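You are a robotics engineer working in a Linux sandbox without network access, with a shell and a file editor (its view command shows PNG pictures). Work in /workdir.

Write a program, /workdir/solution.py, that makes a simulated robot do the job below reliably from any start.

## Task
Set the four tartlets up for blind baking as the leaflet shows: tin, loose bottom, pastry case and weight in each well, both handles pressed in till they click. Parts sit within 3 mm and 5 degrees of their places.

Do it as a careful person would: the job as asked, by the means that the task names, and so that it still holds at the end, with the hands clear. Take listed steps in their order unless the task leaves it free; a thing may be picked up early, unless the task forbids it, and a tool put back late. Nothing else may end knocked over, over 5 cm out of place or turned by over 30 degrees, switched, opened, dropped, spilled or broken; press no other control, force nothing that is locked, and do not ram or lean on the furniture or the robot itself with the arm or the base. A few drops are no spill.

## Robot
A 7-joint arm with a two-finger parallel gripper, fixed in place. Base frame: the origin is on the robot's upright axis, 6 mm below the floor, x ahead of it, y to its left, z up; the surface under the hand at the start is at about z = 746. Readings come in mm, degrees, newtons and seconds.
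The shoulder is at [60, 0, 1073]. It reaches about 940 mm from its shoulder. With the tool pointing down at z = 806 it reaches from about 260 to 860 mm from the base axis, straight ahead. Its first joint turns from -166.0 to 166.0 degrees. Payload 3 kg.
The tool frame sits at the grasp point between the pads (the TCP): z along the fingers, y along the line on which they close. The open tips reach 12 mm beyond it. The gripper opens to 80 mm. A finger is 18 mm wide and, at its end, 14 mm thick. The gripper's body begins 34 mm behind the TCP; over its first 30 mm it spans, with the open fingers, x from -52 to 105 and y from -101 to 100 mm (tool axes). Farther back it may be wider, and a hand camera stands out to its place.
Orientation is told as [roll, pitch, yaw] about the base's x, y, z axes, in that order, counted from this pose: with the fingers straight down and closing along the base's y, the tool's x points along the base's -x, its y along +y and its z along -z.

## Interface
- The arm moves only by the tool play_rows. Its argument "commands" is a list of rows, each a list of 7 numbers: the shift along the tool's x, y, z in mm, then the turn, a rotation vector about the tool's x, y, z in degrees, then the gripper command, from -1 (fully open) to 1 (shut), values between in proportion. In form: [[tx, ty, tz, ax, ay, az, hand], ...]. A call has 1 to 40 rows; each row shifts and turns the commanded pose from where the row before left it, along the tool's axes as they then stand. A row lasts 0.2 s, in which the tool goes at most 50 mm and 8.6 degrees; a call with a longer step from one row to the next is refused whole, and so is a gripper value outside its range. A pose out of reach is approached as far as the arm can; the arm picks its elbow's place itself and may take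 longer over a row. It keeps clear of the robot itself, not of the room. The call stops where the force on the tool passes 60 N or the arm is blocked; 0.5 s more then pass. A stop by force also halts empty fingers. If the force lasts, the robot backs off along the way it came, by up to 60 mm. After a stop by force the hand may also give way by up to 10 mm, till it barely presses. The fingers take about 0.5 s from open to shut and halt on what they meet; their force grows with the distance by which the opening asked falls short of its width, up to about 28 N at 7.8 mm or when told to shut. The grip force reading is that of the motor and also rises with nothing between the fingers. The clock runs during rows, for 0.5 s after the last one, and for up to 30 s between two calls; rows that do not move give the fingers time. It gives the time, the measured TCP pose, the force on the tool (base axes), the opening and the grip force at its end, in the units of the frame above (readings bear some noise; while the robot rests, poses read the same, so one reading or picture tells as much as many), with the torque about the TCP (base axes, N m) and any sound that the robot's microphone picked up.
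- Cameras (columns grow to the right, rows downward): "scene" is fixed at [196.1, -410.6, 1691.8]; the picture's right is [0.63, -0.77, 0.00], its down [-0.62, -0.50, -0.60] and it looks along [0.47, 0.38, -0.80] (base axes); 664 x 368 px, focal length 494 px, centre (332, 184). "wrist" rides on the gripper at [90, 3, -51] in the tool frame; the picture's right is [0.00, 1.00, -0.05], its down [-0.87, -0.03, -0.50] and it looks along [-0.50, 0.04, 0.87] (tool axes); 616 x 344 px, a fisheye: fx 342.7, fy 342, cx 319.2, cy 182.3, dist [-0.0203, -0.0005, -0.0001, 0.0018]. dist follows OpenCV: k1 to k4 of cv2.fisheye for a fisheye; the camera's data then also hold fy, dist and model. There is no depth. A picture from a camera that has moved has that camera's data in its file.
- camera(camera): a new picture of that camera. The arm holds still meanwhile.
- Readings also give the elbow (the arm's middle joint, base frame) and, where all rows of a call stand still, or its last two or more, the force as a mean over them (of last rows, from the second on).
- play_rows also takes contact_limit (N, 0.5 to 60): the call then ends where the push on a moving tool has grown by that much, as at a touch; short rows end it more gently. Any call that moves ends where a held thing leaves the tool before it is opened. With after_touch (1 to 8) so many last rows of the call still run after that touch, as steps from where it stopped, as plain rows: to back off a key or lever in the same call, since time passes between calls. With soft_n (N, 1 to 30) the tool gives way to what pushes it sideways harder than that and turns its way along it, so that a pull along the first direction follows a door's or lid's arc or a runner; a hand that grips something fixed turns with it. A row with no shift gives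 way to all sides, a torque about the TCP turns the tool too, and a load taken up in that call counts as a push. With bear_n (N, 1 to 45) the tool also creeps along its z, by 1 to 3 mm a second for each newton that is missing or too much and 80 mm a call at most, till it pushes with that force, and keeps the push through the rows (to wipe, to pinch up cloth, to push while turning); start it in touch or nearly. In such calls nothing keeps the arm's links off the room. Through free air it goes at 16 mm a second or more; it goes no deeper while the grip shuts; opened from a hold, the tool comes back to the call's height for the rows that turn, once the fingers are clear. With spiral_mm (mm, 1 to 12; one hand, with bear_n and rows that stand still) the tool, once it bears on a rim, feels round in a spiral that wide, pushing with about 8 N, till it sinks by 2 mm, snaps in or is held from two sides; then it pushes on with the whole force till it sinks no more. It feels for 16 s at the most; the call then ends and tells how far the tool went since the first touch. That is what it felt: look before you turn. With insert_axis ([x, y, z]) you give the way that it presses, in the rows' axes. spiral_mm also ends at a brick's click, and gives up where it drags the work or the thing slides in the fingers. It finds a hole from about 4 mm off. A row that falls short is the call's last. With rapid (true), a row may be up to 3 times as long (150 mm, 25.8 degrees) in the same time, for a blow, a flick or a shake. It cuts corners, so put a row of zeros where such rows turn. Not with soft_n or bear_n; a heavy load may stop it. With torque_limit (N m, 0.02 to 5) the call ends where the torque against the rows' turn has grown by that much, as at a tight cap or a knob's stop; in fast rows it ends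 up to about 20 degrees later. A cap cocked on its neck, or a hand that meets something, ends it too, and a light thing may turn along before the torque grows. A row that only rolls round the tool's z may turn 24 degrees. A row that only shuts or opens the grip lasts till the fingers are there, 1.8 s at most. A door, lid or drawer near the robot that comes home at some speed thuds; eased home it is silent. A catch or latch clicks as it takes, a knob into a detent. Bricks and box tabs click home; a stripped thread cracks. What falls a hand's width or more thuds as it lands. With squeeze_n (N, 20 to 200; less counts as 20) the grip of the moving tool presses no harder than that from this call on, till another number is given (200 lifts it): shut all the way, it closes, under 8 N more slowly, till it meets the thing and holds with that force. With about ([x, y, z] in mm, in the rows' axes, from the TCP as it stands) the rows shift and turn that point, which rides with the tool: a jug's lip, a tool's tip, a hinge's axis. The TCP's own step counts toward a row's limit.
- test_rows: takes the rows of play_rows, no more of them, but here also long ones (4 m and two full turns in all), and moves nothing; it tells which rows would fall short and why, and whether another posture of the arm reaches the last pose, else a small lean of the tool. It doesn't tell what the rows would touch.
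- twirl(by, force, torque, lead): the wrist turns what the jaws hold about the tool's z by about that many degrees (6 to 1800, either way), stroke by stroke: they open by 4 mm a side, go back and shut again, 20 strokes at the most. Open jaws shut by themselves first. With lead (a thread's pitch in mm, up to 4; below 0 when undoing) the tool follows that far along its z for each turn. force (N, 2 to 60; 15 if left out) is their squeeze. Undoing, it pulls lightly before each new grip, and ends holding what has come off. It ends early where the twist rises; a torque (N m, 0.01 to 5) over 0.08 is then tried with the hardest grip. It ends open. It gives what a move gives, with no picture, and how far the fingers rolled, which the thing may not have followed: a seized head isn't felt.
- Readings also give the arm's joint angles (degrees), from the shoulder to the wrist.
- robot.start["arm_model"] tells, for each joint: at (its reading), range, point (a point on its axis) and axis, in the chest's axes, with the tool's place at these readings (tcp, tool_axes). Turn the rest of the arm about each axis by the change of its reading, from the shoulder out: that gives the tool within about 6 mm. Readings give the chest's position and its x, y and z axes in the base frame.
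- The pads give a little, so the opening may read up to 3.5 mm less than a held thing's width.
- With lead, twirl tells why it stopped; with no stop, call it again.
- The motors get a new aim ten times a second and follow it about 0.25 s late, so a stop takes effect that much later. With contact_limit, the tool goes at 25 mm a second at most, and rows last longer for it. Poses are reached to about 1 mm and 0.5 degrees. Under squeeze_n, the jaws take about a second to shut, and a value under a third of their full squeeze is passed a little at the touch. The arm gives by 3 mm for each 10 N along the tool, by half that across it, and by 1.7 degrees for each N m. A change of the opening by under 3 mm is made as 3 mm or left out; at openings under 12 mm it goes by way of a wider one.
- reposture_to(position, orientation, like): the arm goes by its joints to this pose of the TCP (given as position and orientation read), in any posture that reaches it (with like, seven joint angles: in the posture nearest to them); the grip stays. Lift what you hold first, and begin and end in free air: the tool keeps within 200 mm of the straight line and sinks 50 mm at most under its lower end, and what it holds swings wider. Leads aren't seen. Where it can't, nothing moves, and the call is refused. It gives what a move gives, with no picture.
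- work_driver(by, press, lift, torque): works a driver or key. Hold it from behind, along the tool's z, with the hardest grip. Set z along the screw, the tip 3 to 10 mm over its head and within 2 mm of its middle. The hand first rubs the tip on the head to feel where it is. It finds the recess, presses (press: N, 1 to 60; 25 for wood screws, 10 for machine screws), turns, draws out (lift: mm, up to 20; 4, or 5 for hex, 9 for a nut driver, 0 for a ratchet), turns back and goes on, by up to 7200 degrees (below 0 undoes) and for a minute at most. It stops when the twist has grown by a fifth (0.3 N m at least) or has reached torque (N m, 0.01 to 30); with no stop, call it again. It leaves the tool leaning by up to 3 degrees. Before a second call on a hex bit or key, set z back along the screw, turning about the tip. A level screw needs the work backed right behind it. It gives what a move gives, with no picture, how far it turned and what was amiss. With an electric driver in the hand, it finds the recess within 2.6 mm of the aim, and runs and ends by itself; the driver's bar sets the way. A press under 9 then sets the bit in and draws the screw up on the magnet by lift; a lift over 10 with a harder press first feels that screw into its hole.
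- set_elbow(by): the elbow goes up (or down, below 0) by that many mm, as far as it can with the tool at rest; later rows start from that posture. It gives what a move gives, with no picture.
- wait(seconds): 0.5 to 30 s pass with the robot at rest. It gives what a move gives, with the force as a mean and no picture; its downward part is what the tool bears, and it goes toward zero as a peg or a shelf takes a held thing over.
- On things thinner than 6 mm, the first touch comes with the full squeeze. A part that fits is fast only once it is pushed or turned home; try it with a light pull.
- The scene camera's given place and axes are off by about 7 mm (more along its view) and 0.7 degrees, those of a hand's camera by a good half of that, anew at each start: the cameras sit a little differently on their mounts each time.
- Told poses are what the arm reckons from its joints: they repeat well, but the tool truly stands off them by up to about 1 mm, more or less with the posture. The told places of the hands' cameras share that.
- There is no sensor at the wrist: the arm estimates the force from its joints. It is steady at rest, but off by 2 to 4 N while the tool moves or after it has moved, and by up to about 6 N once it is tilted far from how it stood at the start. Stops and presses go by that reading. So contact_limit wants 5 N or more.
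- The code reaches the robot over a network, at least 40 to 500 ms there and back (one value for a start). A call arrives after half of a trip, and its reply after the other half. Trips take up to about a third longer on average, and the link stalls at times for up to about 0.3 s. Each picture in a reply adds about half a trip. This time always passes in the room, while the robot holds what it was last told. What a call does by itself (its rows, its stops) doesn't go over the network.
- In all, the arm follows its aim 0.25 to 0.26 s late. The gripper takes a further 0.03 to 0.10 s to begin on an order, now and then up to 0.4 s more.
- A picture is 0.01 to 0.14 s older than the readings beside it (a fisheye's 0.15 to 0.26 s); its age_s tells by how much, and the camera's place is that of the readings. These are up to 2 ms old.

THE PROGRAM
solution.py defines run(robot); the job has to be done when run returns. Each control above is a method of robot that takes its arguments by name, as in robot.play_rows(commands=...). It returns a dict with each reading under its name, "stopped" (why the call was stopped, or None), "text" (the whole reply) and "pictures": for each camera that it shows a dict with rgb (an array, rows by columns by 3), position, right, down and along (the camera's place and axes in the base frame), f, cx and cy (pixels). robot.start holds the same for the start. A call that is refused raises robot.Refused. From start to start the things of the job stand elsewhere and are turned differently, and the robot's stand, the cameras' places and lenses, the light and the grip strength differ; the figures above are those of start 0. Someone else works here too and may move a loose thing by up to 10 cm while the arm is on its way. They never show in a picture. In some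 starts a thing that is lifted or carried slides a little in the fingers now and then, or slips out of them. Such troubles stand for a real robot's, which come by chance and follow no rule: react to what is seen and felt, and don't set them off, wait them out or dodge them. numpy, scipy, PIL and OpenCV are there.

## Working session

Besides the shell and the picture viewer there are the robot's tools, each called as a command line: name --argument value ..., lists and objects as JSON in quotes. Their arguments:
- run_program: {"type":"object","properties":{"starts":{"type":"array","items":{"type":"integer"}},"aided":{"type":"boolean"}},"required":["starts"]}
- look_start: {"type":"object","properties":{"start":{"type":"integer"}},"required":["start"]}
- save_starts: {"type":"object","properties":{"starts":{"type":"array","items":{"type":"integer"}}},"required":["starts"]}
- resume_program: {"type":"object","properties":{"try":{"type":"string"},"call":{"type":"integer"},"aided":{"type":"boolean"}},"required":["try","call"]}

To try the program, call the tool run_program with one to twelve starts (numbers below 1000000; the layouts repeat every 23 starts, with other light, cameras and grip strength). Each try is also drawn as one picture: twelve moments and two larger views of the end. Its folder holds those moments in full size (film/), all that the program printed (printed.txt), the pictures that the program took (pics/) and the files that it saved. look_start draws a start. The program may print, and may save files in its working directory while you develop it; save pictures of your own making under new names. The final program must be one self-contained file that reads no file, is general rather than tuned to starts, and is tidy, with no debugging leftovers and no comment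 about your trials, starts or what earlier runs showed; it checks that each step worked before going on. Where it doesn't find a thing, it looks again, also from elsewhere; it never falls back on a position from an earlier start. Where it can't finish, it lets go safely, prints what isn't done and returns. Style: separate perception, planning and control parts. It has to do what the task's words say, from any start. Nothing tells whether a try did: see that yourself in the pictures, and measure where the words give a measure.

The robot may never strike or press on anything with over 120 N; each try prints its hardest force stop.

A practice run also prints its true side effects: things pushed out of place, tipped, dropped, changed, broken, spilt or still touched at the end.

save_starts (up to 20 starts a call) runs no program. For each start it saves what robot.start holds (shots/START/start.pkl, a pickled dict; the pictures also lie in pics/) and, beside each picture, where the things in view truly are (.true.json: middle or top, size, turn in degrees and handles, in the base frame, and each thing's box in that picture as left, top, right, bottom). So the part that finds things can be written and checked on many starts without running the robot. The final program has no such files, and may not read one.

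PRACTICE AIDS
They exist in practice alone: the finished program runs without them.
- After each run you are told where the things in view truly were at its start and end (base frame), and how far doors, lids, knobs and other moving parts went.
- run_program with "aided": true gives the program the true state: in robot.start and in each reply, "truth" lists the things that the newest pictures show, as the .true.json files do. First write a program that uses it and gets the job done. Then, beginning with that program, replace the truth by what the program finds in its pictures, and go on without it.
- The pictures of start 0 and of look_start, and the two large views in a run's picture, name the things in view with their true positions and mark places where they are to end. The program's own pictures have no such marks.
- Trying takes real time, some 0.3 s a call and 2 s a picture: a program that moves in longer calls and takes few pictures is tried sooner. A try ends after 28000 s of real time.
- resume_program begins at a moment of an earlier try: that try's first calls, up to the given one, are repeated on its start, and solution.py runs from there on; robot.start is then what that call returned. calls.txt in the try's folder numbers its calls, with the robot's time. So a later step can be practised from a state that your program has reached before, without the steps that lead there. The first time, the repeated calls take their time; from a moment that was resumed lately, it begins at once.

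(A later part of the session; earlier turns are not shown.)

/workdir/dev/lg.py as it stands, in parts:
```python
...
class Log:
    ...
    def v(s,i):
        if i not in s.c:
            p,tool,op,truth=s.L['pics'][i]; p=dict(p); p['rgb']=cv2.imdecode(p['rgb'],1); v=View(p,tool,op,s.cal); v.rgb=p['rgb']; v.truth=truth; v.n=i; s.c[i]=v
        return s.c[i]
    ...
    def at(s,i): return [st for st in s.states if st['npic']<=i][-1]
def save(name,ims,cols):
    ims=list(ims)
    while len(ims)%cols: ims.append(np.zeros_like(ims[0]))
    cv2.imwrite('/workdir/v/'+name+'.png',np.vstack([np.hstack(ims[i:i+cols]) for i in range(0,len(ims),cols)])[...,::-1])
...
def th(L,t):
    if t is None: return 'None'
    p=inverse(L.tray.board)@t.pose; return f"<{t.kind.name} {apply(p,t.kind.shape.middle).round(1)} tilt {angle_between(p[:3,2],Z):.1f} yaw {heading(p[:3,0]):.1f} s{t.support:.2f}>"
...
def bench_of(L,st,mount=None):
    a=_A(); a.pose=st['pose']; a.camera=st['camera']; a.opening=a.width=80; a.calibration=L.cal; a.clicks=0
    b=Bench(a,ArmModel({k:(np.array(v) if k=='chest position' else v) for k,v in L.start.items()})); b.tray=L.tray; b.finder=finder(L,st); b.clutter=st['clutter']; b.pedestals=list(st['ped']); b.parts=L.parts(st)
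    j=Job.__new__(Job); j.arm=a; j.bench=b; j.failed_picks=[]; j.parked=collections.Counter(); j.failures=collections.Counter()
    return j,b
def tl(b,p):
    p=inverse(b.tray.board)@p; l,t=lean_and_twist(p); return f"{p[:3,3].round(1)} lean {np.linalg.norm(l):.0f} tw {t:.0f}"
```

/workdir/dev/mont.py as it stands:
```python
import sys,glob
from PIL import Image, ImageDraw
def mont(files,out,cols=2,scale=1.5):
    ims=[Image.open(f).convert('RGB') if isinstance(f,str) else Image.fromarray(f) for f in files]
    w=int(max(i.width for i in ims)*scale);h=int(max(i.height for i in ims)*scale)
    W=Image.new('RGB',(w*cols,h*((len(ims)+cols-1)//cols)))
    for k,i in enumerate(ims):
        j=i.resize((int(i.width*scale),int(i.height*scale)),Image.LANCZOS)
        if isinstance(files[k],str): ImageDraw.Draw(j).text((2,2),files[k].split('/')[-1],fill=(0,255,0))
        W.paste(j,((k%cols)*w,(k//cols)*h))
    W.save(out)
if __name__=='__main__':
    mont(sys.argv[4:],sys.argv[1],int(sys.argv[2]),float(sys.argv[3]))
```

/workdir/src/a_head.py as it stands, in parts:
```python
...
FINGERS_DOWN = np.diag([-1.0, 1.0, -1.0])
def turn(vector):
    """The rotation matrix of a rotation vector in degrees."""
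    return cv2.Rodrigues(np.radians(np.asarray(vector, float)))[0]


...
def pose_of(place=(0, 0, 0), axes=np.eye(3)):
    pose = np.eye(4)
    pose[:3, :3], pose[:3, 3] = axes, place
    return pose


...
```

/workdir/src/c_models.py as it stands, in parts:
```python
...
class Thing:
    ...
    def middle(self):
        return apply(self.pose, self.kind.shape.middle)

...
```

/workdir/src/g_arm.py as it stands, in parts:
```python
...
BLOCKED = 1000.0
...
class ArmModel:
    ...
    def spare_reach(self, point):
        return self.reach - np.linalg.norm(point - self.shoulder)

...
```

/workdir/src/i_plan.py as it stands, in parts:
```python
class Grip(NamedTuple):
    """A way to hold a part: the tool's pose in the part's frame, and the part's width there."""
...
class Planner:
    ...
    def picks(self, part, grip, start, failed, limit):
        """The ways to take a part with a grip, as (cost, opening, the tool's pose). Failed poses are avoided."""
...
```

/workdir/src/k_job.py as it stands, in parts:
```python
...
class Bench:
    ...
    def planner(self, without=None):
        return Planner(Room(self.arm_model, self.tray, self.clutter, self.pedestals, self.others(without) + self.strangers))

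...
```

```bash
cd /workdir; cat dev/mk.sh; cat dev/lg.py
```

```text
#!/bin/bash
# mk.sh final | dev | survey [extra files]
cd /workdir; cat src/*.py > solution.py
[ "$1" = final ] && exit
cat dev/shim.py >> solution.py
[ "$1" = survey ] && echo "SURVEY_ONLY = True" >> solution.py || echo "SURVEY_ONLY = False" >> solution.py
shift; for f in "$@"; do cat $f >> solution.py; done
python3 -c "import ast;ast.parse(open('/workdir/solution.py').read())"
from ds import *
KN={k.name:k for k in KINDS}
class Log:
    def __init__(s,run):
        d=glob.glob(f'/workdir/runs/{run}')[0]; s.L=pickle.load(open(d+'/log.pkl','rb')); s.c={}; s.cal=Calibration(); q=s.L['states'][-1]; s.cal.mount=q['mount'].copy(); s.cal.zoom=q.get('zoom',0)
        s.states=s.L['states']; s.start=s.L['start']; s.n=len(s.L['pics'])
        if s.states: s.tray=Tray(*s.states[0]['tray'],1)
    def v(s,i):
        if i not in s.c:
            p,tool,op,truth=s.L['pics'][i]; p=dict(p); p['rgb']=cv2.imdecode(p['rgb'],1); v=View(p,tool,op,s.cal); v.rgb=p['rgb']; v.truth=truth; v.n=i; s.c[i]=v
        return s.c[i]
    def parts(s,st): return [Thing(KN[n],p,q) for n,p,q in st['parts']]
    def at(s,i): return [st for st in s.states if st['npic']<=i][-1]
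def save(name,ims,cols):
    ims=list(ims)
    while len(ims)%cols: ims.append(np.zeros_like(ims[0]))
    cv2.imwrite('/workdir/v/'+name+'.png',np.vstack([np.hstack(ims[i:i+cols]) for i in range(0,len(ims),cols)])[...,::-1])
def finder(L,st=None):
    F=Finder(L.tray,[L.v(i) for i in range(17,23)])
    if st: L.tray.pose=st['tray'][0]
    if L.states[0].get('grey') is not None: F.grey=L.states[0]['grey']
    return F
def th(L,t):
    if t is None: return 'None'
    p=inverse(L.tray.board)@t.pose; return f"<{t.kind.name} {apply(p,t.kind.shape.middle).round(1)} tilt {angle_between(p[:3,2],Z):.1f} yaw {heading(p[:3,0]):.1f} s{t.support:.2f}>"
class _A: pass
def bench_of(L,st,mount=None):
    a=_A(); a.pose=st['pose']; a.camera=st['camera']; a.opening=a.width=80; a.calibration=L.cal; a.clicks=0
    b=Bench(a,ArmModel({k:(np.array(v) if k=='chest position' else v) for k,v in L.start.items()})); b.tray=L.tray; b.finder=finder(L,st); b.clutter=st['clutter']; b.pedestals=list(st['ped']); b.parts=L.parts(st)
    j=Job.__new__(Job); j.arm=a; j.bench=b; j.failed_picks=[]; j.parked=collections.Counter(); j.failures=collections.Counter()
    return j,b
def tl(b,p):
    p=inverse(b.tray.board)@p; l,t=lean_and_twist(p); return f"{p[:3,3].round(1)} lean {np.linalg.norm(l):.0f} tw {t:.0f}"
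```

```bash
cd /workdir && cat dev/t53.py; dev/mk.sh final; cat > dev/t55.py <<'EOF'
from lg import *
L=Log('024_start179')
save('a',[L.v(i).rgb for i in (118,119,120,121)],2)
EOF
cd dev && OMP_NUM_THREADS=1 python3 t55.py; grep -n -A14 "refit \[117, 118\]" ../runs/024_start179/out.txt | cut -c1-170
```

```text
from lg import *
L=Log('022_start142'); st=L.at(41); j,b=bench_of(L,st); m=b.arm_model
p=max(b.parts,key=lambda p:p.middle[0]); t=b.planner(p).hook(p); print(st['tag'],m.spare_reach(p.middle),t is not None and (tl(b,t),t[:3,2],m.posture(t)[1],apply(inverse(b.tray.board)@t,[[9,0,12],[-9,0,12]])))
print(b.planner().room.route(b.arm.pose,shifted(t,45*Z),72) is not None)
620:  refit [117, 118] <handle [-137.5   -0.     1.4] tilt 90.0 yaw -30.3 s1.07> -> <handle [-136.8    0.     1.4] tilt 90.0 yaw -30.5 s1.18>  
621-    t870 n1 [-168.1   16.    34.3] lean 25 tw 60 e0.2/0.1 F[0.8, -0.3, -0.3] w20.8 g0.0 feel   
622-    t871 n1 [-168.1   15.4   14.2] lean 25 tw 60 e0.5/0.1 F[0.7, 0.3, -0.4] w20.8 g0.1 feel   
623-    t873 n4 [-168.2   16.5    8.1] lean 25 tw 60 e3.0/0.1 F[0.6, -0.4, 1.6] w20.8 g0.0 feel  STOP row 4: the force on the tool changed by as much a 
624-    t874 n1 [-168.3   16.5    8.2] lean 25 tw 60 e0.1/0.0 F[0.5, 0.1, 1.0] w6.7 g31.4    
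625-    t876 n4 [-168.4   15.9   47.8] lean 25 tw 60 e0.6/0.0 F[1.4, 0.6, -1.0] w6.5 g32.1    
626-    t881 n21 [-34.6 107.   63.9] lean 65 tw 90 e1.4/0.7 F[0.4, 1.0, 1.9] w6.7 g32.0  q[19,45,8,96,-63,85,-32] el21  
627-    pic 119
628-  inhand 119 <handle [ -0.2 103.   54.5] tilt 3.8 yaw 0.6 s0.51> (array([-5.8,  0.4,  0.1]), array([-1.4,  0.1, -4.1])) 
629-    t884 n1 [-36.7 103.8  67.5] lean 65 tw 87 e0.5/0.4 F[-3.1, 1.1, 1.7] w6.7 g32.0    
630-    pic 120
631-  inhand 120 None [2.1 2.2 9.5 2.2] 
632-Trying again: the handle has shifted in the fingers.
633-    t892 n20 [-170.3   12.3   46.1] lean 25 tw 56 e1.4/0.4 F[0.1, -0.4, 0.8] w6.3 g32.6  q[-24,17,24,144,63,16,-123] el31  
634-    pic 121
```

View /workdir/v/a.png

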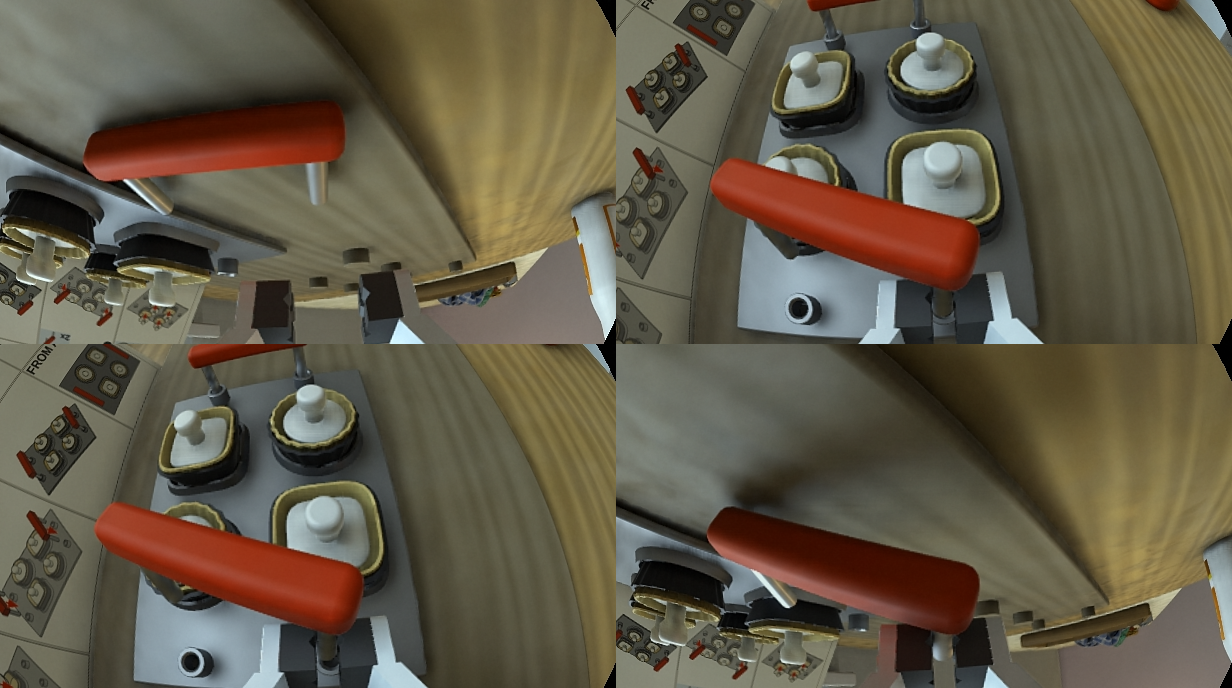

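```bash
cd /workdir && cat src/e_finder.py; grep -h "inhand.*handle" runs/02[24]_start*/out.txt | sed -E 's/array//g; s/  +/ /g' | cut -c1-150 | awk '{print}' | grep -v "tilt [01]\.[0-9] yaw" | grep -v "tilt \(8[6-9]\|9[0-3]\)" | head -40
```

```text
class Finder:
    """Finds parts by their edges, and tells their sorts apart by their looks and shapes."""

    # Bounds on redness and yellowness (against the tray's grey), brightness and the edges within a part's face.
    LOOKS = {"tin": [(-1, 0.3), (-1, 0.22), (0, 0.8), (0, 1)],
             "bottom": [(-1, 0.35), (-1, 0.22), (0.7, 9), (0, 0.15)],
             "case": [(-1, 0.5), (0.22, 9), (0.5, 9), (0, 1)],
             "weight": [(-1, 0.3), (-1, 0.18), (0.85, 9), (0.08, 1)],
             "handle": [(0.5, 9), (-9, 9), (0, 9), (0, 1)]}
    USUAL_SUPPORT = {"tin": 0.52, "bottom": 0.8, "case": 0.52, "weight": 0.58, "handle": 0.58}
    LEAST_SUPPORT, FAIR_SUPPORT, GOOD_SUPPORT = 0.55, 0.62, 0.8

    def __init__(self, tray, views):
        self.tray = tray
        points = apply(tray.pose, [(x, y, 0) for x in range(-70, 71, 10) for y in range(-90, 91, 10)])
        grey = np.median(np.vstack([view.sample(view.colours, view.project(points[view.shows(points)]))
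                                    for view in views]), 0)
        self.grey = grey / grey.mean()

    @staticmethod
    def best_views(views, point, count):
        """The views that show a point from nearest and steepest."""
        ring = point + 20 * np.array([X, Y, -X, -Y])
        views = [view for view in views if view.shows(ring).sum() >= 3]
        return sorted(views, key=lambda view: np.square(view.eye - point).sum() / (view.eye - point)[2])[:count]

    def looks(self, thing, views, hiding=()):
        body, found = thing.kind.shape.solids[0], []
        samples = [apply(thing.pose, np.vstack([body.middle + s * (body.cloud[::step] - body.middle) for s in shares]))
                   for shares, step in (([0.85], 2), ([0.2, 0.4, 0.6], 3))]
        for view in views:
            wide, inner = (view.project(points[view.shows(points, hiding)]) for points in samples)
            if min(len(wide), len(inner)) > 10:
                red, green, blue = np.median(view.sample(view.colours, wide), 0) / self.grey + 1
                found.append([np.log(red / green), np.log(green / blue), (red + green + blue) / 3 / view.brightness,
                              clearness(np.linalg.norm(view.sample(view.edges, inner), axis=1)).mean()])
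        return np.median(found, 0) if found else np.full(4, np.nan)

    def looks_right(self, thing, views, hiding=()):
        return all(low <= value <= high
                   for value, (low, high) in zip(self.looks(thing, views, hiding), self.LOOKS[thing.kind.family]))

    def spots(self, views, low, high, height):
        """Points at about a height where a ring of edges or a red bar lies, each with the bar's heading."""
        plane = Plane(self.tray.board, low, high, height, 2.0)
        open_ground = (plane.local[..., 0] < LEAFLET_FOOT) | (np.abs(plane.local[..., 1]) > LEAFLET_HALF + 10)
        field = plane.mean(views, clear_edges)
        outward = np.array([turn([0, 0, angle]) @ X for angle in range(0, 360, 4)])
        scores = open_ground * np.max([plane.match(field, radius * outward, np.cross(Z, outward), 3.5)
                                       for radius in (20, 25)], 0)
        found = [(plane.points[place], None) for place in plane.peaks(scores, 0.15, 20)]
        redness = plane.mean(views, lambda colours: np.log((colours[..., 0] + 1) / (colours[..., 1] + 1)))[..., 0]
        blobs, count = ndimage.label(open_ground & (redness > 0.55 + np.log(self.grey[0] / self.grey[1])))
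        for points in (plane.points[blobs == label] for label in range(1, count + 1)):
            if 300 < len(points) * plane.cell ** 2 < 4000:
                found.append((points.mean(0), heading(np.linalg.eigh(np.cov(points[:, :2].T))[1][:, 1])))
        return found

    def guesses(self, kind, point, bar_heading, any_way):
        """Ways in which a part may lie at a spot, as (pose, whether it is level, a bonus for being likely)."""
        tray = self.tray
        for seat in tray.seats_near(kind, point, 25):
            yield from ((seat, True, 0.06), (seat, False, 0))
        if kind.family == "handle":
            for roll, slide in itertools.product(range(0, 360, 45 if any_way else 90), (-4, 0, 4)):
                axes = turn([0, 0, bar_heading]) @ turn([roll, 0, 0])
                offset = kind.shape.middle - kind.shape.solids[0].middle + slide * X
                for level, lift in [(False, 0)] + [(True, 0)] * (roll % 90 == 0) + [(False, 18)] * any_way:
                    yield tray.resting_pose(kind.shape, axes, point + axes @ offset, lift), level, 0.06 * level
            return
        place = apply(inverse(tray.board), point)[:2]
        inward = tray.board[:3, :2] @ (np.clip(place, BOARD_LOW + 25, BOARD_HIGH - 25) - place)
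        ways = [(0 * X, 0, True, 0.06)] + [(25 * unit(np.cross(inward, Z)), 0, False, 0)] * bool(inward.any())
        ways += [(0 * X, PEDESTAL_HEIGHT, True, 0.06)] * (kind.family == "bottom")
        if any_way:
            ways += [(180 * X, 0, True, -0.06)] + [(0 * X, lift, False, 0) for lift in (0, 10, 20)]
            ways += [(tilt * turn([0, 0, angle]) @ X, lift, False, -tilt / 1000)
                     for tilt, lift in ((25, 0), (25, 12), (65, 0), (110, 0), (150, 0)) for angle in range(0, 360, 45)]
        for (tilt, lift, level, bonus), angle in itertools.product(ways, range(0, kind.period or 1, 30)):
            if kind.family != "bottom" or np.linalg.norm(tilt) < 90:
                yield tray.resting_pose(kind.shape, turn(tilt) @ turn([0, 0, angle]), point, lift), level, bonus

    def identify(self, spot, views, kinds, any_way):
        """The part that explains a spot best, or None."""
        point, bar_heading = spot
        views = self.best_views(views, point, 4)
        tries = []
        for kind in (kind for kind in kinds if views and (kind.family == "handle") == (bar_heading is not None)):
            for pose, level, bonus in self.guesses(kind, point, bar_heading, any_way):
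                spread = self.spread(pose, level)
                thing = self.fit(Thing(kind, pose), views[:3], spread, (8, 4))
                if thing.support > 0.25 and self.looks_right(thing, views):
                    tries.append((thing, spread, bonus))
        tries = [(self.fit(thing, views, spread, (4, 3, 2)), bonus)
                 for thing, spread, bonus in sorted(tries, key=lambda entry: -entry[0].support - entry[2])[:5]]
        tries = [(thing.support + bonus, thing) for thing, bonus in tries
                 if thing.support > self.LEAST_SUPPORT and self.looks_right(thing, views) and self.depth(thing) < 5]
        return max(tries, key=lambda entry: entry[0])[1] if tries else None

    def find(self, views, kinds, area, known=(), any_way=False):
        """The parts of some kinds within a rectangle of the board's frame, apart from those that are known."""
        found, kept = [], []
        for spot in (spot for height in ((2, 20, 42) if any_way else (2,)) for spot in self.spots(views, *area, height)):
            certain = [*known, *(thing for thing in found if thing.support > self.GOOD_SUPPORT)]
            taken = [thing.middle for thing in certain if (thing.kind.family == "handle") == (spot[1] is not None)]
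            if all(level_distance(spot[0], middle) > 25 for middle in taken):
                found += filter(None, [self.identify(spot, views, kinds, any_way)])
        for thing in sorted(found, key=lambda thing: -thing.support):
            if all(np.linalg.norm(thing.middle - other.middle) > 25 for other in kept):
                kept.append(thing)
        return kept

    def fit(self, thing, views, spread, reaches, **options):
        pose, support = fit_pose(thing.kind.shape, thing.pose, views, spread, reaches, **options)
        return Thing(thing.kind, pose, support / self.USUAL_SUPPORT[thing.kind.family])

    def levelled(self, thing):
        """The level pose in which a part most likely lies, and how much better another would have to fit."""
        tray = self.tray
        for seat in tray.seats_near(thing.kind, thing.middle, 10):
            return thing.nearest_like(seat), 0.2
        up = max((*thing.pose[:3, :3].T, *-thing.pose[:3, :3].T), key=lambda axis: axis[2])
        axes = turn(swing(up, Z)) @ thing.pose[:3, :3]
        if np.ptp(tray.ground(thing.cloud)) == 0 and not tray.is_under(thing.middle) and self.depth(thing) > -5:
            return tray.resting_pose(thing.kind.shape, axes, thing.middle), 0.3
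        return pose_of(thing.middle - axes @ thing.kind.shape.middle, axes), 0.1

    def refit(self, thing, views, others):
        """A part as new views show it near its last pose, or None. It is taken to be level unless it clearly isn't."""
        hiding = [other for other in others if level_distance(other.middle, thing.middle) < 90]
        pose, margin = self.levelled(thing)
        level = self.fit(Thing(thing.kind, pose), views, self.spread(pose, True), (4, 2, 1.5), hiding=hiding)
        free = [self.fit(thing, views, self.spread(pose, False), reaches, hiding=hiding)
                for reaches in ((4, 2, 1.5), (7, 4, 2, 1.5))]
        best = max(level, *free, key=lambda fit: fit.support + margin * (fit is level))
        least = self.LEAST_SUPPORT if self.looks_right(best, views, hiding) else self.GOOD_SUPPORT
        return best if best.support > least else None

    def in_hand(self, thing, view, squeeze):
        """A held part as a view shows it, or None. It may have slid, and is squeezed to a share of its width."""
        held = inverse(view.tool) @ thing.pose
        strain = inverse(held) @ np.diag([squeeze ** -0.2, squeeze, 1, 1]) @ held

        def fit(slide, spread):
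            start = Thing(thing.kind, view.tool @ small_move(slide) @ held @ strain)
            found = self.fit(start, [view], spread, (4, 2, 1), frame=view.tool)
            return Thing(thing.kind, found.pose @ inverse(strain), found.support)

        def likelihood(found):
            distance, angle = gap_between(view.tool, found.pose @ inverse(held))
            return found.support + 0.05 * (found is unturned) - 0.03 * distance - 0.006 * angle

        unturned = fit(np.zeros(6), [2, 0.5, 2, 3, 0.3, 4])
        slides = itertools.product((0, -5, 5), [0], (0, 5), [0], (0, -15, 15), [0])
        slides = np.unique([*slides, *np.diag([10, 0, -5, 0, 35, 20]), *np.diag([-10, 0, 10, 0, -35, -20])], axis=0)
        fits = [unturned, *(fit(slide, [3, 0.5, 3, 3, 10, 10]) for slide in slides)]
        return max((found for found in fits if found.support > 0.5), key=likelihood, default=None)

    def depth(self, thing):
        """How deep a part would lie in the ground."""
        cloud = thing.cloud
        return np.percentile(self.tray.ground(cloud) - cloud[:, 2], 95)

    @staticmethod
    def spread(pose, level):
        """How free a fit is along and about a part's own axes; a level part keeps its height and its tilt."""
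        upright = np.abs(pose[2, :3]) > 0.9
        return [*np.where(upright, 0.15, 6), *np.where(upright, 20, 0.05)] if level else [6, 6, 6, 20, 20, 20]
 inhand 84 <handle [-138. -0.1 50.5] tilt 113.7 yaw -149.8 s1.10> (([0.5, 0. , 0.4]), ([-0.4, -1.5, -0. ])) 
 inhand 87 <handle [-1.1 99.9 61.3] tilt 2.1 yaw -1.5 s1.31> (([-0.6, 0.1, 0.6]), ([-1.1, -1.5, 1.1])) 
 inhand 91 <handle [-138.1 0.2 51.7] tilt 115.3 yaw -149.9 s0.98> (([ 0.4, 0.1, -0.5]), ([ 0.1, 0.1, -0.1])) 
 inhand 93 <handle [-136.7 1.3 50.9] tilt 117.4 yaw -151.2 s1.28> (([ 0.2, 0.1, -0.3]), ([ 0.9, -2.2, 0.9])) 
 inhand 93 <handle [ 0.1 100.4 60.5] tilt 2.0 yaw -0.7 s1.41> (([-1.1, -0. , 0. ]), ([-0.5, -1.8, 0.2])) 
 inhand 119 <handle [ -0.2 103. 54.5] tilt 3.8 yaw 0.6 s0.51> (([-5.8, 0.4, 0.1]), ([-1.4, 0.1, -4.1])) 
 inhand 121 <handle [-137.4 -0.4 39. ] tilt 73.6 yaw -29.6 s0.77> (([ 0.5, -0. , 0.4]), ([ 0. , 16.3, -0.6])) 
 inhand 80 <handle [ 0.8 94.9 56.2] tilt 7.2 yaw -6.9 s1.06> (([-6. , -0.5, 3.9]), ([-3.3, -3.5, 8.1])) 
```

```bash
cd /workdir/dev && cat > t55.py <<'EOF'
from lg import *
import ds,time
L=Log('024_start173')
for pic in (57,65,80,111):
    st=L.at(pic); j,b=bench_of(L,st); m=b.arm_model
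    p=max(b.parts,key=lambda p:p.middle[0]); print(st['tag'],th(L,p),m.spare_reach(p.middle))
    pl=b.planner(p); kind=p.kind
    res=[]
    for slide in (0,-7,7,-12,12):
      for pitch in range(-60,61,5):
        for roll in (0,-10,10):
          for skew in (0,-10,10):
            axes=turn(skew * Z) @ turn(roll * X) @ turn(pitch * Y) @ FINGERS_DOWN
            pose=pose_of(19.7*Z+slide*X-6.5*axes[:,2],axes)
            g=Grip(pose,52,0)
            for c,o,t in pl.picks(p,g,b.arm.pose,[],BLOCKED): res.append((round(c,1),slide,pitch,roll,skew,o,tl(b,t)))
    for s in (0,7,12): print(s,sorted(r for r in res if abs(r[1])==s)[:2])
EOF
OMP_NUM_THREADS=1 python3 t55.py
```

```text
plan square case <square case [ 134.  -260.2   -1.6] tilt 22.4 yaw 49.3 s0.80> 18.422204267452685
0 []
7 []
12 []
review <square case [ 153.5 -252.8   -8.5] tilt 0.0 yaw 75.5 s1.15> 2.51646385300603
0 []
7 []
12 []
review <square case [ 161.1 -241.2   -8.5] tilt 0.0 yaw 1.8 s1.06> 0.5900271630372345
0 []
7 []
12 []
review <square case [ 148.9 -236.    -8.5] tilt 0.0 yaw 0.5 s1.09> 12.953463166835718
0 []
7 []
12 []
```

```bash
cd /workdir && for f in runs/01[3-9]_start*/out.txt runs/02*_start*/out.txt; do grep -E -A1 "^PART <(square|round) (case|tin) \[ ?1[1-9][0-9]\..*tilt ([1-9][0-9]|[5-9])" $f | grep -v "^--" | tr '\n' ' ' | sed -E 's/  +/ /g' | cut -c1-170 | sed "s|^|$(echo $f | cut -d/ -f2) |" | grep . ; done
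```

```text
013_start118 PART <square tin [128.7 390.2 -1.1] tilt 22.9 yaw -51.6 s0.84> plan PARK cost 19.7 w62.0 o77 pick [130.3 390.4 10.6] lean 27 tw -152 
013_start119 PART <square tin [130.2 409.8 -4.7] tilt 17.8 yaw -37.4 s0.89> plan PARK cost 12.3 w58.0 o73 pick [131.2 411.3 7.6] lean 12 tw 53 
013_start127 PART <square case [ 134.1 -260.3 -0.3] tilt 26.2 yaw 46.3 s0.74> plan PARK cost 43.9 w61.0 o76 pick [ 133.9 -261.7 12.9] lean 45 tw -176 
016_start152 PART <square tin [139.7 389.3 0.6] tilt 19.4 yaw -16.3 s0.59> plan direct cost 15.3 w58.0 o73 pick [141.1 391.4 12.5] lean 26 tw 169 
017_start142 PART <square tin [129.4 408.4 -3. ] tilt 18.5 yaw 52.1 s0.95> plan PARK cost 10.7 w68.5 o80 pick [129.9 411.3 9.1] lean 21 tw -170 
017_start150 PART <square case [ 134.4 -260.1 -1.5] tilt 22.5 yaw -45.0 s0.88> plan PARK cost 44.0 w60.2 o75 pick [ 134.1 -260.9 13.5] lean 38 tw -164 
017_start152 PART <square tin [135.3 389.9 -1.4] tilt 19.2 yaw -14.7 s0.96> plan direct cost 12.0 w58.0 o73 pick [136.7 391.5 10.6] lean 25 tw 170 
017_start153 PART <square tin [136.8 271.3 -0.2] tilt 20.4 yaw 66.4 s0.96> plan direct cost 17.6 w58.0 o73 pick [138.8 272.4 11.7] lean 23 tw 158 
017_start156 PART <square case [ 138.4 -251.4 -1.6] tilt 19.6 yaw -5.5 s0.90> plan PARK cost 28.7 w61.0 o76 pick [ 138.1 -254.1 12.1] lean 44 tw -155 
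022_start142 PART <square tin [129.8 408.7 -3.3] tilt 18.8 yaw -38.2 s0.98> plan PARK cost 11.6 w58.0 o73 pick [130.9 410.4 9. ] lean 11 tw 52 
022_start164 PART <square tin [128. 390.1 -0.3] tilt 24.0 yaw 42.3 s0.87> plan PARK cost 20.9 w62.0 o77 pick [129.9 390.5 11.4] lean 26 tw -151 
022_start165 PART <square tin [128.3 409.4 -2.3] tilt 18.2 yaw 52.1 s1.02> plan PARK cost 10.2 w68.5 o80 pick [128.7 412.2 9.8] lean 21 tw -169 
024_start173 PART <square case [ 134. -260.2 -1.6] tilt 22.4 yaw 49.3 s0.80> plan PARK cost 44.0 w60.2 o75 pick [ 133.7 -260.9 13.4] lean 38 tw -164 
024_start175 PART <square tin [135.1 389.8 -1.6] tilt 19.0 yaw 77.4 s0.98> plan direct cost 12.0 w58.0 o73 pick [136.5 391.3 10.4] lean 24 tw 169 
024_start176 PART <square tin [137.1 271.4 -0.9] tilt 21.4 yaw -25.4 s0.94> plan direct cost 18.8 w58.0 o73 pick [139.2 272.3 11.1] lean 21 tw 159 
024_start179 PART <square case [ 137.9 -251.5 -2. ] tilt 21.7 yaw -5.8 s0.97> plan PARK cost 28.7 w61.0 o76 pick [ 138.1 -254.3 11.7] lean 42 tw -156 
```

```bash
cd /workdir && for r in 013_start127 017_start150 017_start156 024_start179; do echo == $r; grep -A22 -E "^PART <square case \[ 13" runs/$r/out.txt | grep -v "pic " | sed -E 's/  +/ /g; s/array//g' | cut -c1-170 | head -15; done
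```

```text
== 013_start127
PART <square case [ 134.1 -260.3 -0.3] tilt 26.2 yaw 46.3 s0.74>
 plan PARK cost 43.9 w61.0 o76 pick [ 133.9 -261.7 12.9] lean 45 tw -176
 t303 n20 [ 91.5 -231.1 99.3] lean 33 tw 145 e0.1/0.2 F[-1.6, 1.4, 1.6] w76.5 g0.0 q[-38,57,23,76,-59,24,-130] el67 
 t313 n40 [ 130.9 -263.5 60.1] lean 43 tw -154 e0.8/0.5 F[-1.2, 1.4, 0.4] w76.5 g0.1 q[-28,71,11,53,40,28,89] el15 
 t314 n3 [ 135. -265.9 58.1] lean 44 tw -175 e0.9/0.6 F[-1.6, 0.1, -0.6] w76.5 g0.1 
 refit [57, 58] <square case [ 134.1 -260.3 -0.3] tilt 26.2 yaw 46.3 s0.74> -> <square case [ 134.9 -260.2 0.6] tilt 23.3 yaw 46.6 s1.49> ERR [ 0.7 -0.1 -0.7] tilt 24 dya
 t316 n1 [ 134.1 -263.8 38.7] lean 47 tw -173 e1.3/0.4 F[-1.5, -0.1, -0.1] w76.5 g0.0 feel 
 t318 n1 [ 134.3 -259.8 13.9] lean 47 tw -173 e1.3/0.3 F[-1.6, 0.4, 2.6] w76.5 g0.1 feel 
 t319 n1 [ 134.4 -259.9 14.1] lean 47 tw -173 e0.2/0.0 F[-1.1, 0.2, 2.6] w56.5 g3.1 
 t321 n5 [ 133.9 -263.9 64.5] lean 47 tw -173 e1.5/0.1 F[-1.3, 1.7, 0.6] w56.2 g2.7 q[-29,72,12,52,46,28,102] el17 
 t329 n37 [-137.7 83. 60.9] lean 56 tw 53 e1.5/0.3 F[1.6, 2.3, 0.6] w56.2 g2.7 q[18,39,-4,105,-35,80,-23] el11 
 inhand 59 <square case [-138.7 79.9 47.8] tilt 15.0 yaw 91.6 s0.92> (([ 0.5, -0.2, 0.4]), ([ 0.4, -0. , 0.1])) ERR [-0. -0.6 -0.4] tilt 15 dyaw 3
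 t331 n1 [-136.9 83.7 40.3] lean 55 tw 53 e0.7/0.3 F[0.8, -0.1, 1.4] w56.2 g2.5 feel 
 t333 n7 [-135.9 83.1 23.4] lean 56 tw 53 e0.3/0.2 F[1.9, 2.6, 2.4] w56.2 g2.5 feel 
 t334 n1 [-135.9 83.1 23.5] lean 56 tw 53 e0.1/0.0 F[1.7, 2.7, 2.4] w66.2 g0.0 
== 017_start150
PART <square case [ 134.4 -260.1 -1.5] tilt 22.5 yaw -45.0 s0.88>
 plan PARK cost 44.0 w60.2 o75 pick [ 134.1 -260.9 13.5] lean 38 tw -164
 t360 n22 [ 82. -231.5 105.8] lean 26 tw 157 e1.1/0.4 F[1.0, -0.3, -0.7] w74.8 g0.1 q[-44,57,30,78,-34,26,-166] el87 
 t371 n40 [ 129.6 -255.8 60.8] lean 37 tw -142 e1.0/0.4 F[0.1, -0.7, -2.1] w74.8 g0.0 q[-20,70,-3,52,46,33,81] el6 
 t372 n3 [ 133.3 -257. 58.2] lean 38 tw -164 e0.9/0.3 F[1.6, -0.8, -0.1] w74.8 g0.1 
 refit [57, 58] <square case [ 134.4 -260.1 -1.5] tilt 22.5 yaw -45.0 s0.88> -> <square case [ 133.9 -260. -0.6] tilt 23.0 yaw -47.8 s1.35> ERR [-0.5 -1. -0.9] tilt 24 dy
 t376 n1 [ 133.2 -258.2 39.9] lean 38 tw -165 e0.7/0.4 F[1.0, -0.8, 0.5] w74.8 g0.1 feel 
 t377 n1 [ 133.5 -259.9 14. ] lean 38 tw -166 e0.5/0.2 F[1.0, 0.5, -1.1] w74.8 g0.0 feel 
 t379 n1 [ 133.6 -260. 13.7] lean 38 tw -166 e0.3/0.0 F[1.7, 0.7, -0.6] w56.9 g1.6 STOP row 1: the held thing left the tool; the commande 
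 t380 n5 [ 132.5 -254.5 66.1] lean 38 tw -166 e0.4/0.0 F[0.3, -0.1, -1.2] w56.9 g1.4 q[-17,69,-6,54,49,31,104] el12 
 t385 n17 [-141.4 77.4 62.9] lean 46 tw -75 e0.5/0.1 F[2.0, 1.2, -1.1] w56.9 g1.5 q[-23,29,11,121,43,58,24] el28 
 inhand 59 <square case [-141.7 79.4 48.9] tilt 14.9 yaw -44.1 s1.07> (([0.2, 0.1, 0.1]), ([-0.4, 0. , -0.3])) ERR [-0.1 -0.5 -0.5] tilt 16 dyaw 2
 t388 n1 [-138.8 77.3 40.3] lean 46 tw -75 e0.3/0.3 F[1.1, -0.6, -0.7] w56.9 g1.6 feel 
 t390 n7 [-136.9 77.6 24.6] lean 46 tw -75 e0.1/0.2 F[0.4, -0.6, 1.2] w56.9 g1.9 feel 
 t391 n1 [-136.9 77.5 24.7] lean 46 tw -75 e0.1/0.0 F[0.4, -0.6, 1.4] w64.9 g0.0 
== 017_start156
PART <square case [ 138.4 -251.4 -1.6] tilt 19.6 yaw -5.5 s0.90>
 plan PARK cost 28.7 w61.0 o76 pick [ 138.1 -254.1 12.1] lean 44 tw -155
 t328 n22 [ 80.8 -270.9 103. ] lean 30 tw -155 e1.3/0.2 F[0.5, 0.5, -1.0] w75.6 g0.0 q[-12,50,-15,77,52,48,95] el35 
 t330 n3 [ 141.2 -260.7 56.5] lean 43 tw -155 e0.5/0.4 F[1.6, 0.4, 0.7] w75.6 g0.1 
 refit [57, 58] <square case [ 138.4 -251.4 -1.6] tilt 19.6 yaw -5.5 s0.90> -> <square case [ 138. -251. -1.2] tilt 22.3 yaw -5.8 s1.56> ERR [-0.4 -0.1 0.2] tilt 23 dyaw 
 t333 n1 [ 140.9 -257.6 37. ] lean 42 tw -156 e0.5/0.4 F[-1.1, 1.8, 0.0] w75.6 g0.1 feel 
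 t335 n1 [ 138. -253.7 13.1] lean 41 tw -156 e0.6/0.2 F[1.2, 1.1, -0.3] w75.6 g0.0 feel 
 t336 n1 [ 138. -253.7 13.1] lean 41 tw -156 e0.0/0.0 F[1.1, 1.1, -0.5] w57.9 g1.6 STOP row 1: the held thing left the tool; the commande 
 t338 n5 [ 141.5 -262.2 63.1] lean 41 tw -156 e1.2/0.1 F[-0.8, 1.5, -0.9] w57.9 g0.9 q[-19,68,-8,51,57,56,98] el11 
 t342 n16 [-136.8 -63.7 64.2] lean 45 tw -54 e1.1/0.3 F[2.6, 1.6, -1.9] w57.9 g1.2 q[-16,35,-1,106,25,78,17] el4 
 inhand 59 <square case [-137.1 -60.7 48.2] tilt 15.0 yaw -91.9 s1.18> (([-1.1, 0.2, 0.7]), ([-0.8, 0. , -0.1])) ERR [ 0.6 -0.4 -0.7] tilt 15 dyaw -2
 t344 n1 [-136.6 -62.7 42.1] lean 45 tw -53 e0.3/0.2 F[1.3, 1.5, -0.1] w57.9 g0.7 feel 
 t346 n7 [-136. -62.2 26.2] lean 45 tw -53 e0.5/0.2 F[-0.1, 1.0, 0.5] w57.9 g1.1 feel 
 t347 n1 [-136. -62.2 26.3] lean 45 tw -53 e0.1/0.0 F[-0.1, 1.0, 0.7] w65.7 g0.1 
 t348 n2 [-137.5 -62.9 70.9] lean 45 tw -53 e0.6/0.2 F[2.5, 1.9, -1.1] w65.7 g0.1 
== 024_start179
PART <square case [ 137.9 -251.5 -2. ] tilt 21.7 yaw -5.8 s0.97>
 plan PARK cost 28.7 w61.0 o76 pick [ 138.1 -254.3 11.7] lean 42 tw -156
 t475 n22 [ 95.8 -275. 108. ] lean 33 tw -156 e0.5/0.3 F[-1.8, 1.5, 1.1] w75.8 g0.0 q[-27,49,6,81,37,31,99] el15 
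 t478 n3 [ 142.3 -261.6 55.7] lean 42 tw -156 e0.5/0.3 F[-1.2, 0.0, -1.2] w75.8 g0.0 
 refit [72, 73] <square case [ 137.9 -251.5 -2. ] tilt 21.7 yaw -5.8 s0.97> -> <square case [ 137.8 -252.3 -1.2] tilt 22.2 yaw -5.6 s1.60> ERR [-0. -0.3 -0.2] tilt 23 dya
 t482 n1 [ 140.5 -259. 37.1] lean 42 tw -156 e0.2/0.6 F[-1.8, 0.3, 0.4] w75.8 g0.1 feel 
 t484 n1 [ 137.4 -255.5 12.2] lean 42 tw -156 e0.9/0.3 F[-0.9, -1.0, 0.4] w75.8 g0.2 feel 
 t485 n1 [ 137.2 -255.5 12.4] lean 41 tw -156 e0.3/0.5 F[0.3, -0.8, -0.3] w56.9 g2.3 STOP row 1: the held thing left the tool; the commande 
 t487 n5 [ 142.1 -264.2 63. ] lean 41 tw -156 e0.3/0.0 F[0.3, 0.1, -0.5] w56.9 g2.3 q[-29,69,10,50,37,52,103] el15 
 t491 n16 [-137. -63.7 62.4] lean 45 tw -53 e0.5/0.2 F[1.0, 1.1, 1.6] w56.9 g2.0 q[-36,37,21,107,12,75,26] el55 
 inhand 74 <square case [-138.1 -60.3 48.1] tilt 15.2 yaw -90.6 s1.09> (([-0. , 0.4, 0.9]), ([-0.6, 0. , -1.3])) ERR [ 0.9 -0.3 0. ] tilt 15 dyaw -2
 t494 n1 [-135.7 -63.8 41.6] lean 45 tw -55 e0.6/0.2 F[0.2, -0.7, 2.2] w56.9 g2.2 feel 
 t497 n7 [-135.3 -63.4 24.5] lean 45 tw -55 e0.6/0.2 F[0.6, -0.9, 3.5] w56.9 g2.2 feel 
 t498 n1 [-135.5 -63.6 24.6] lean 45 tw -55 e0.3/0.5 F[1.0, -1.3, 2.7] w65.9 g0.2 
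 t499 n2 [-136.4 -64. 69.2] lean 45 tw -55 e0.5/0.0 F[-0.6, 0.7, 2.0] w65.9 g0.1 
```

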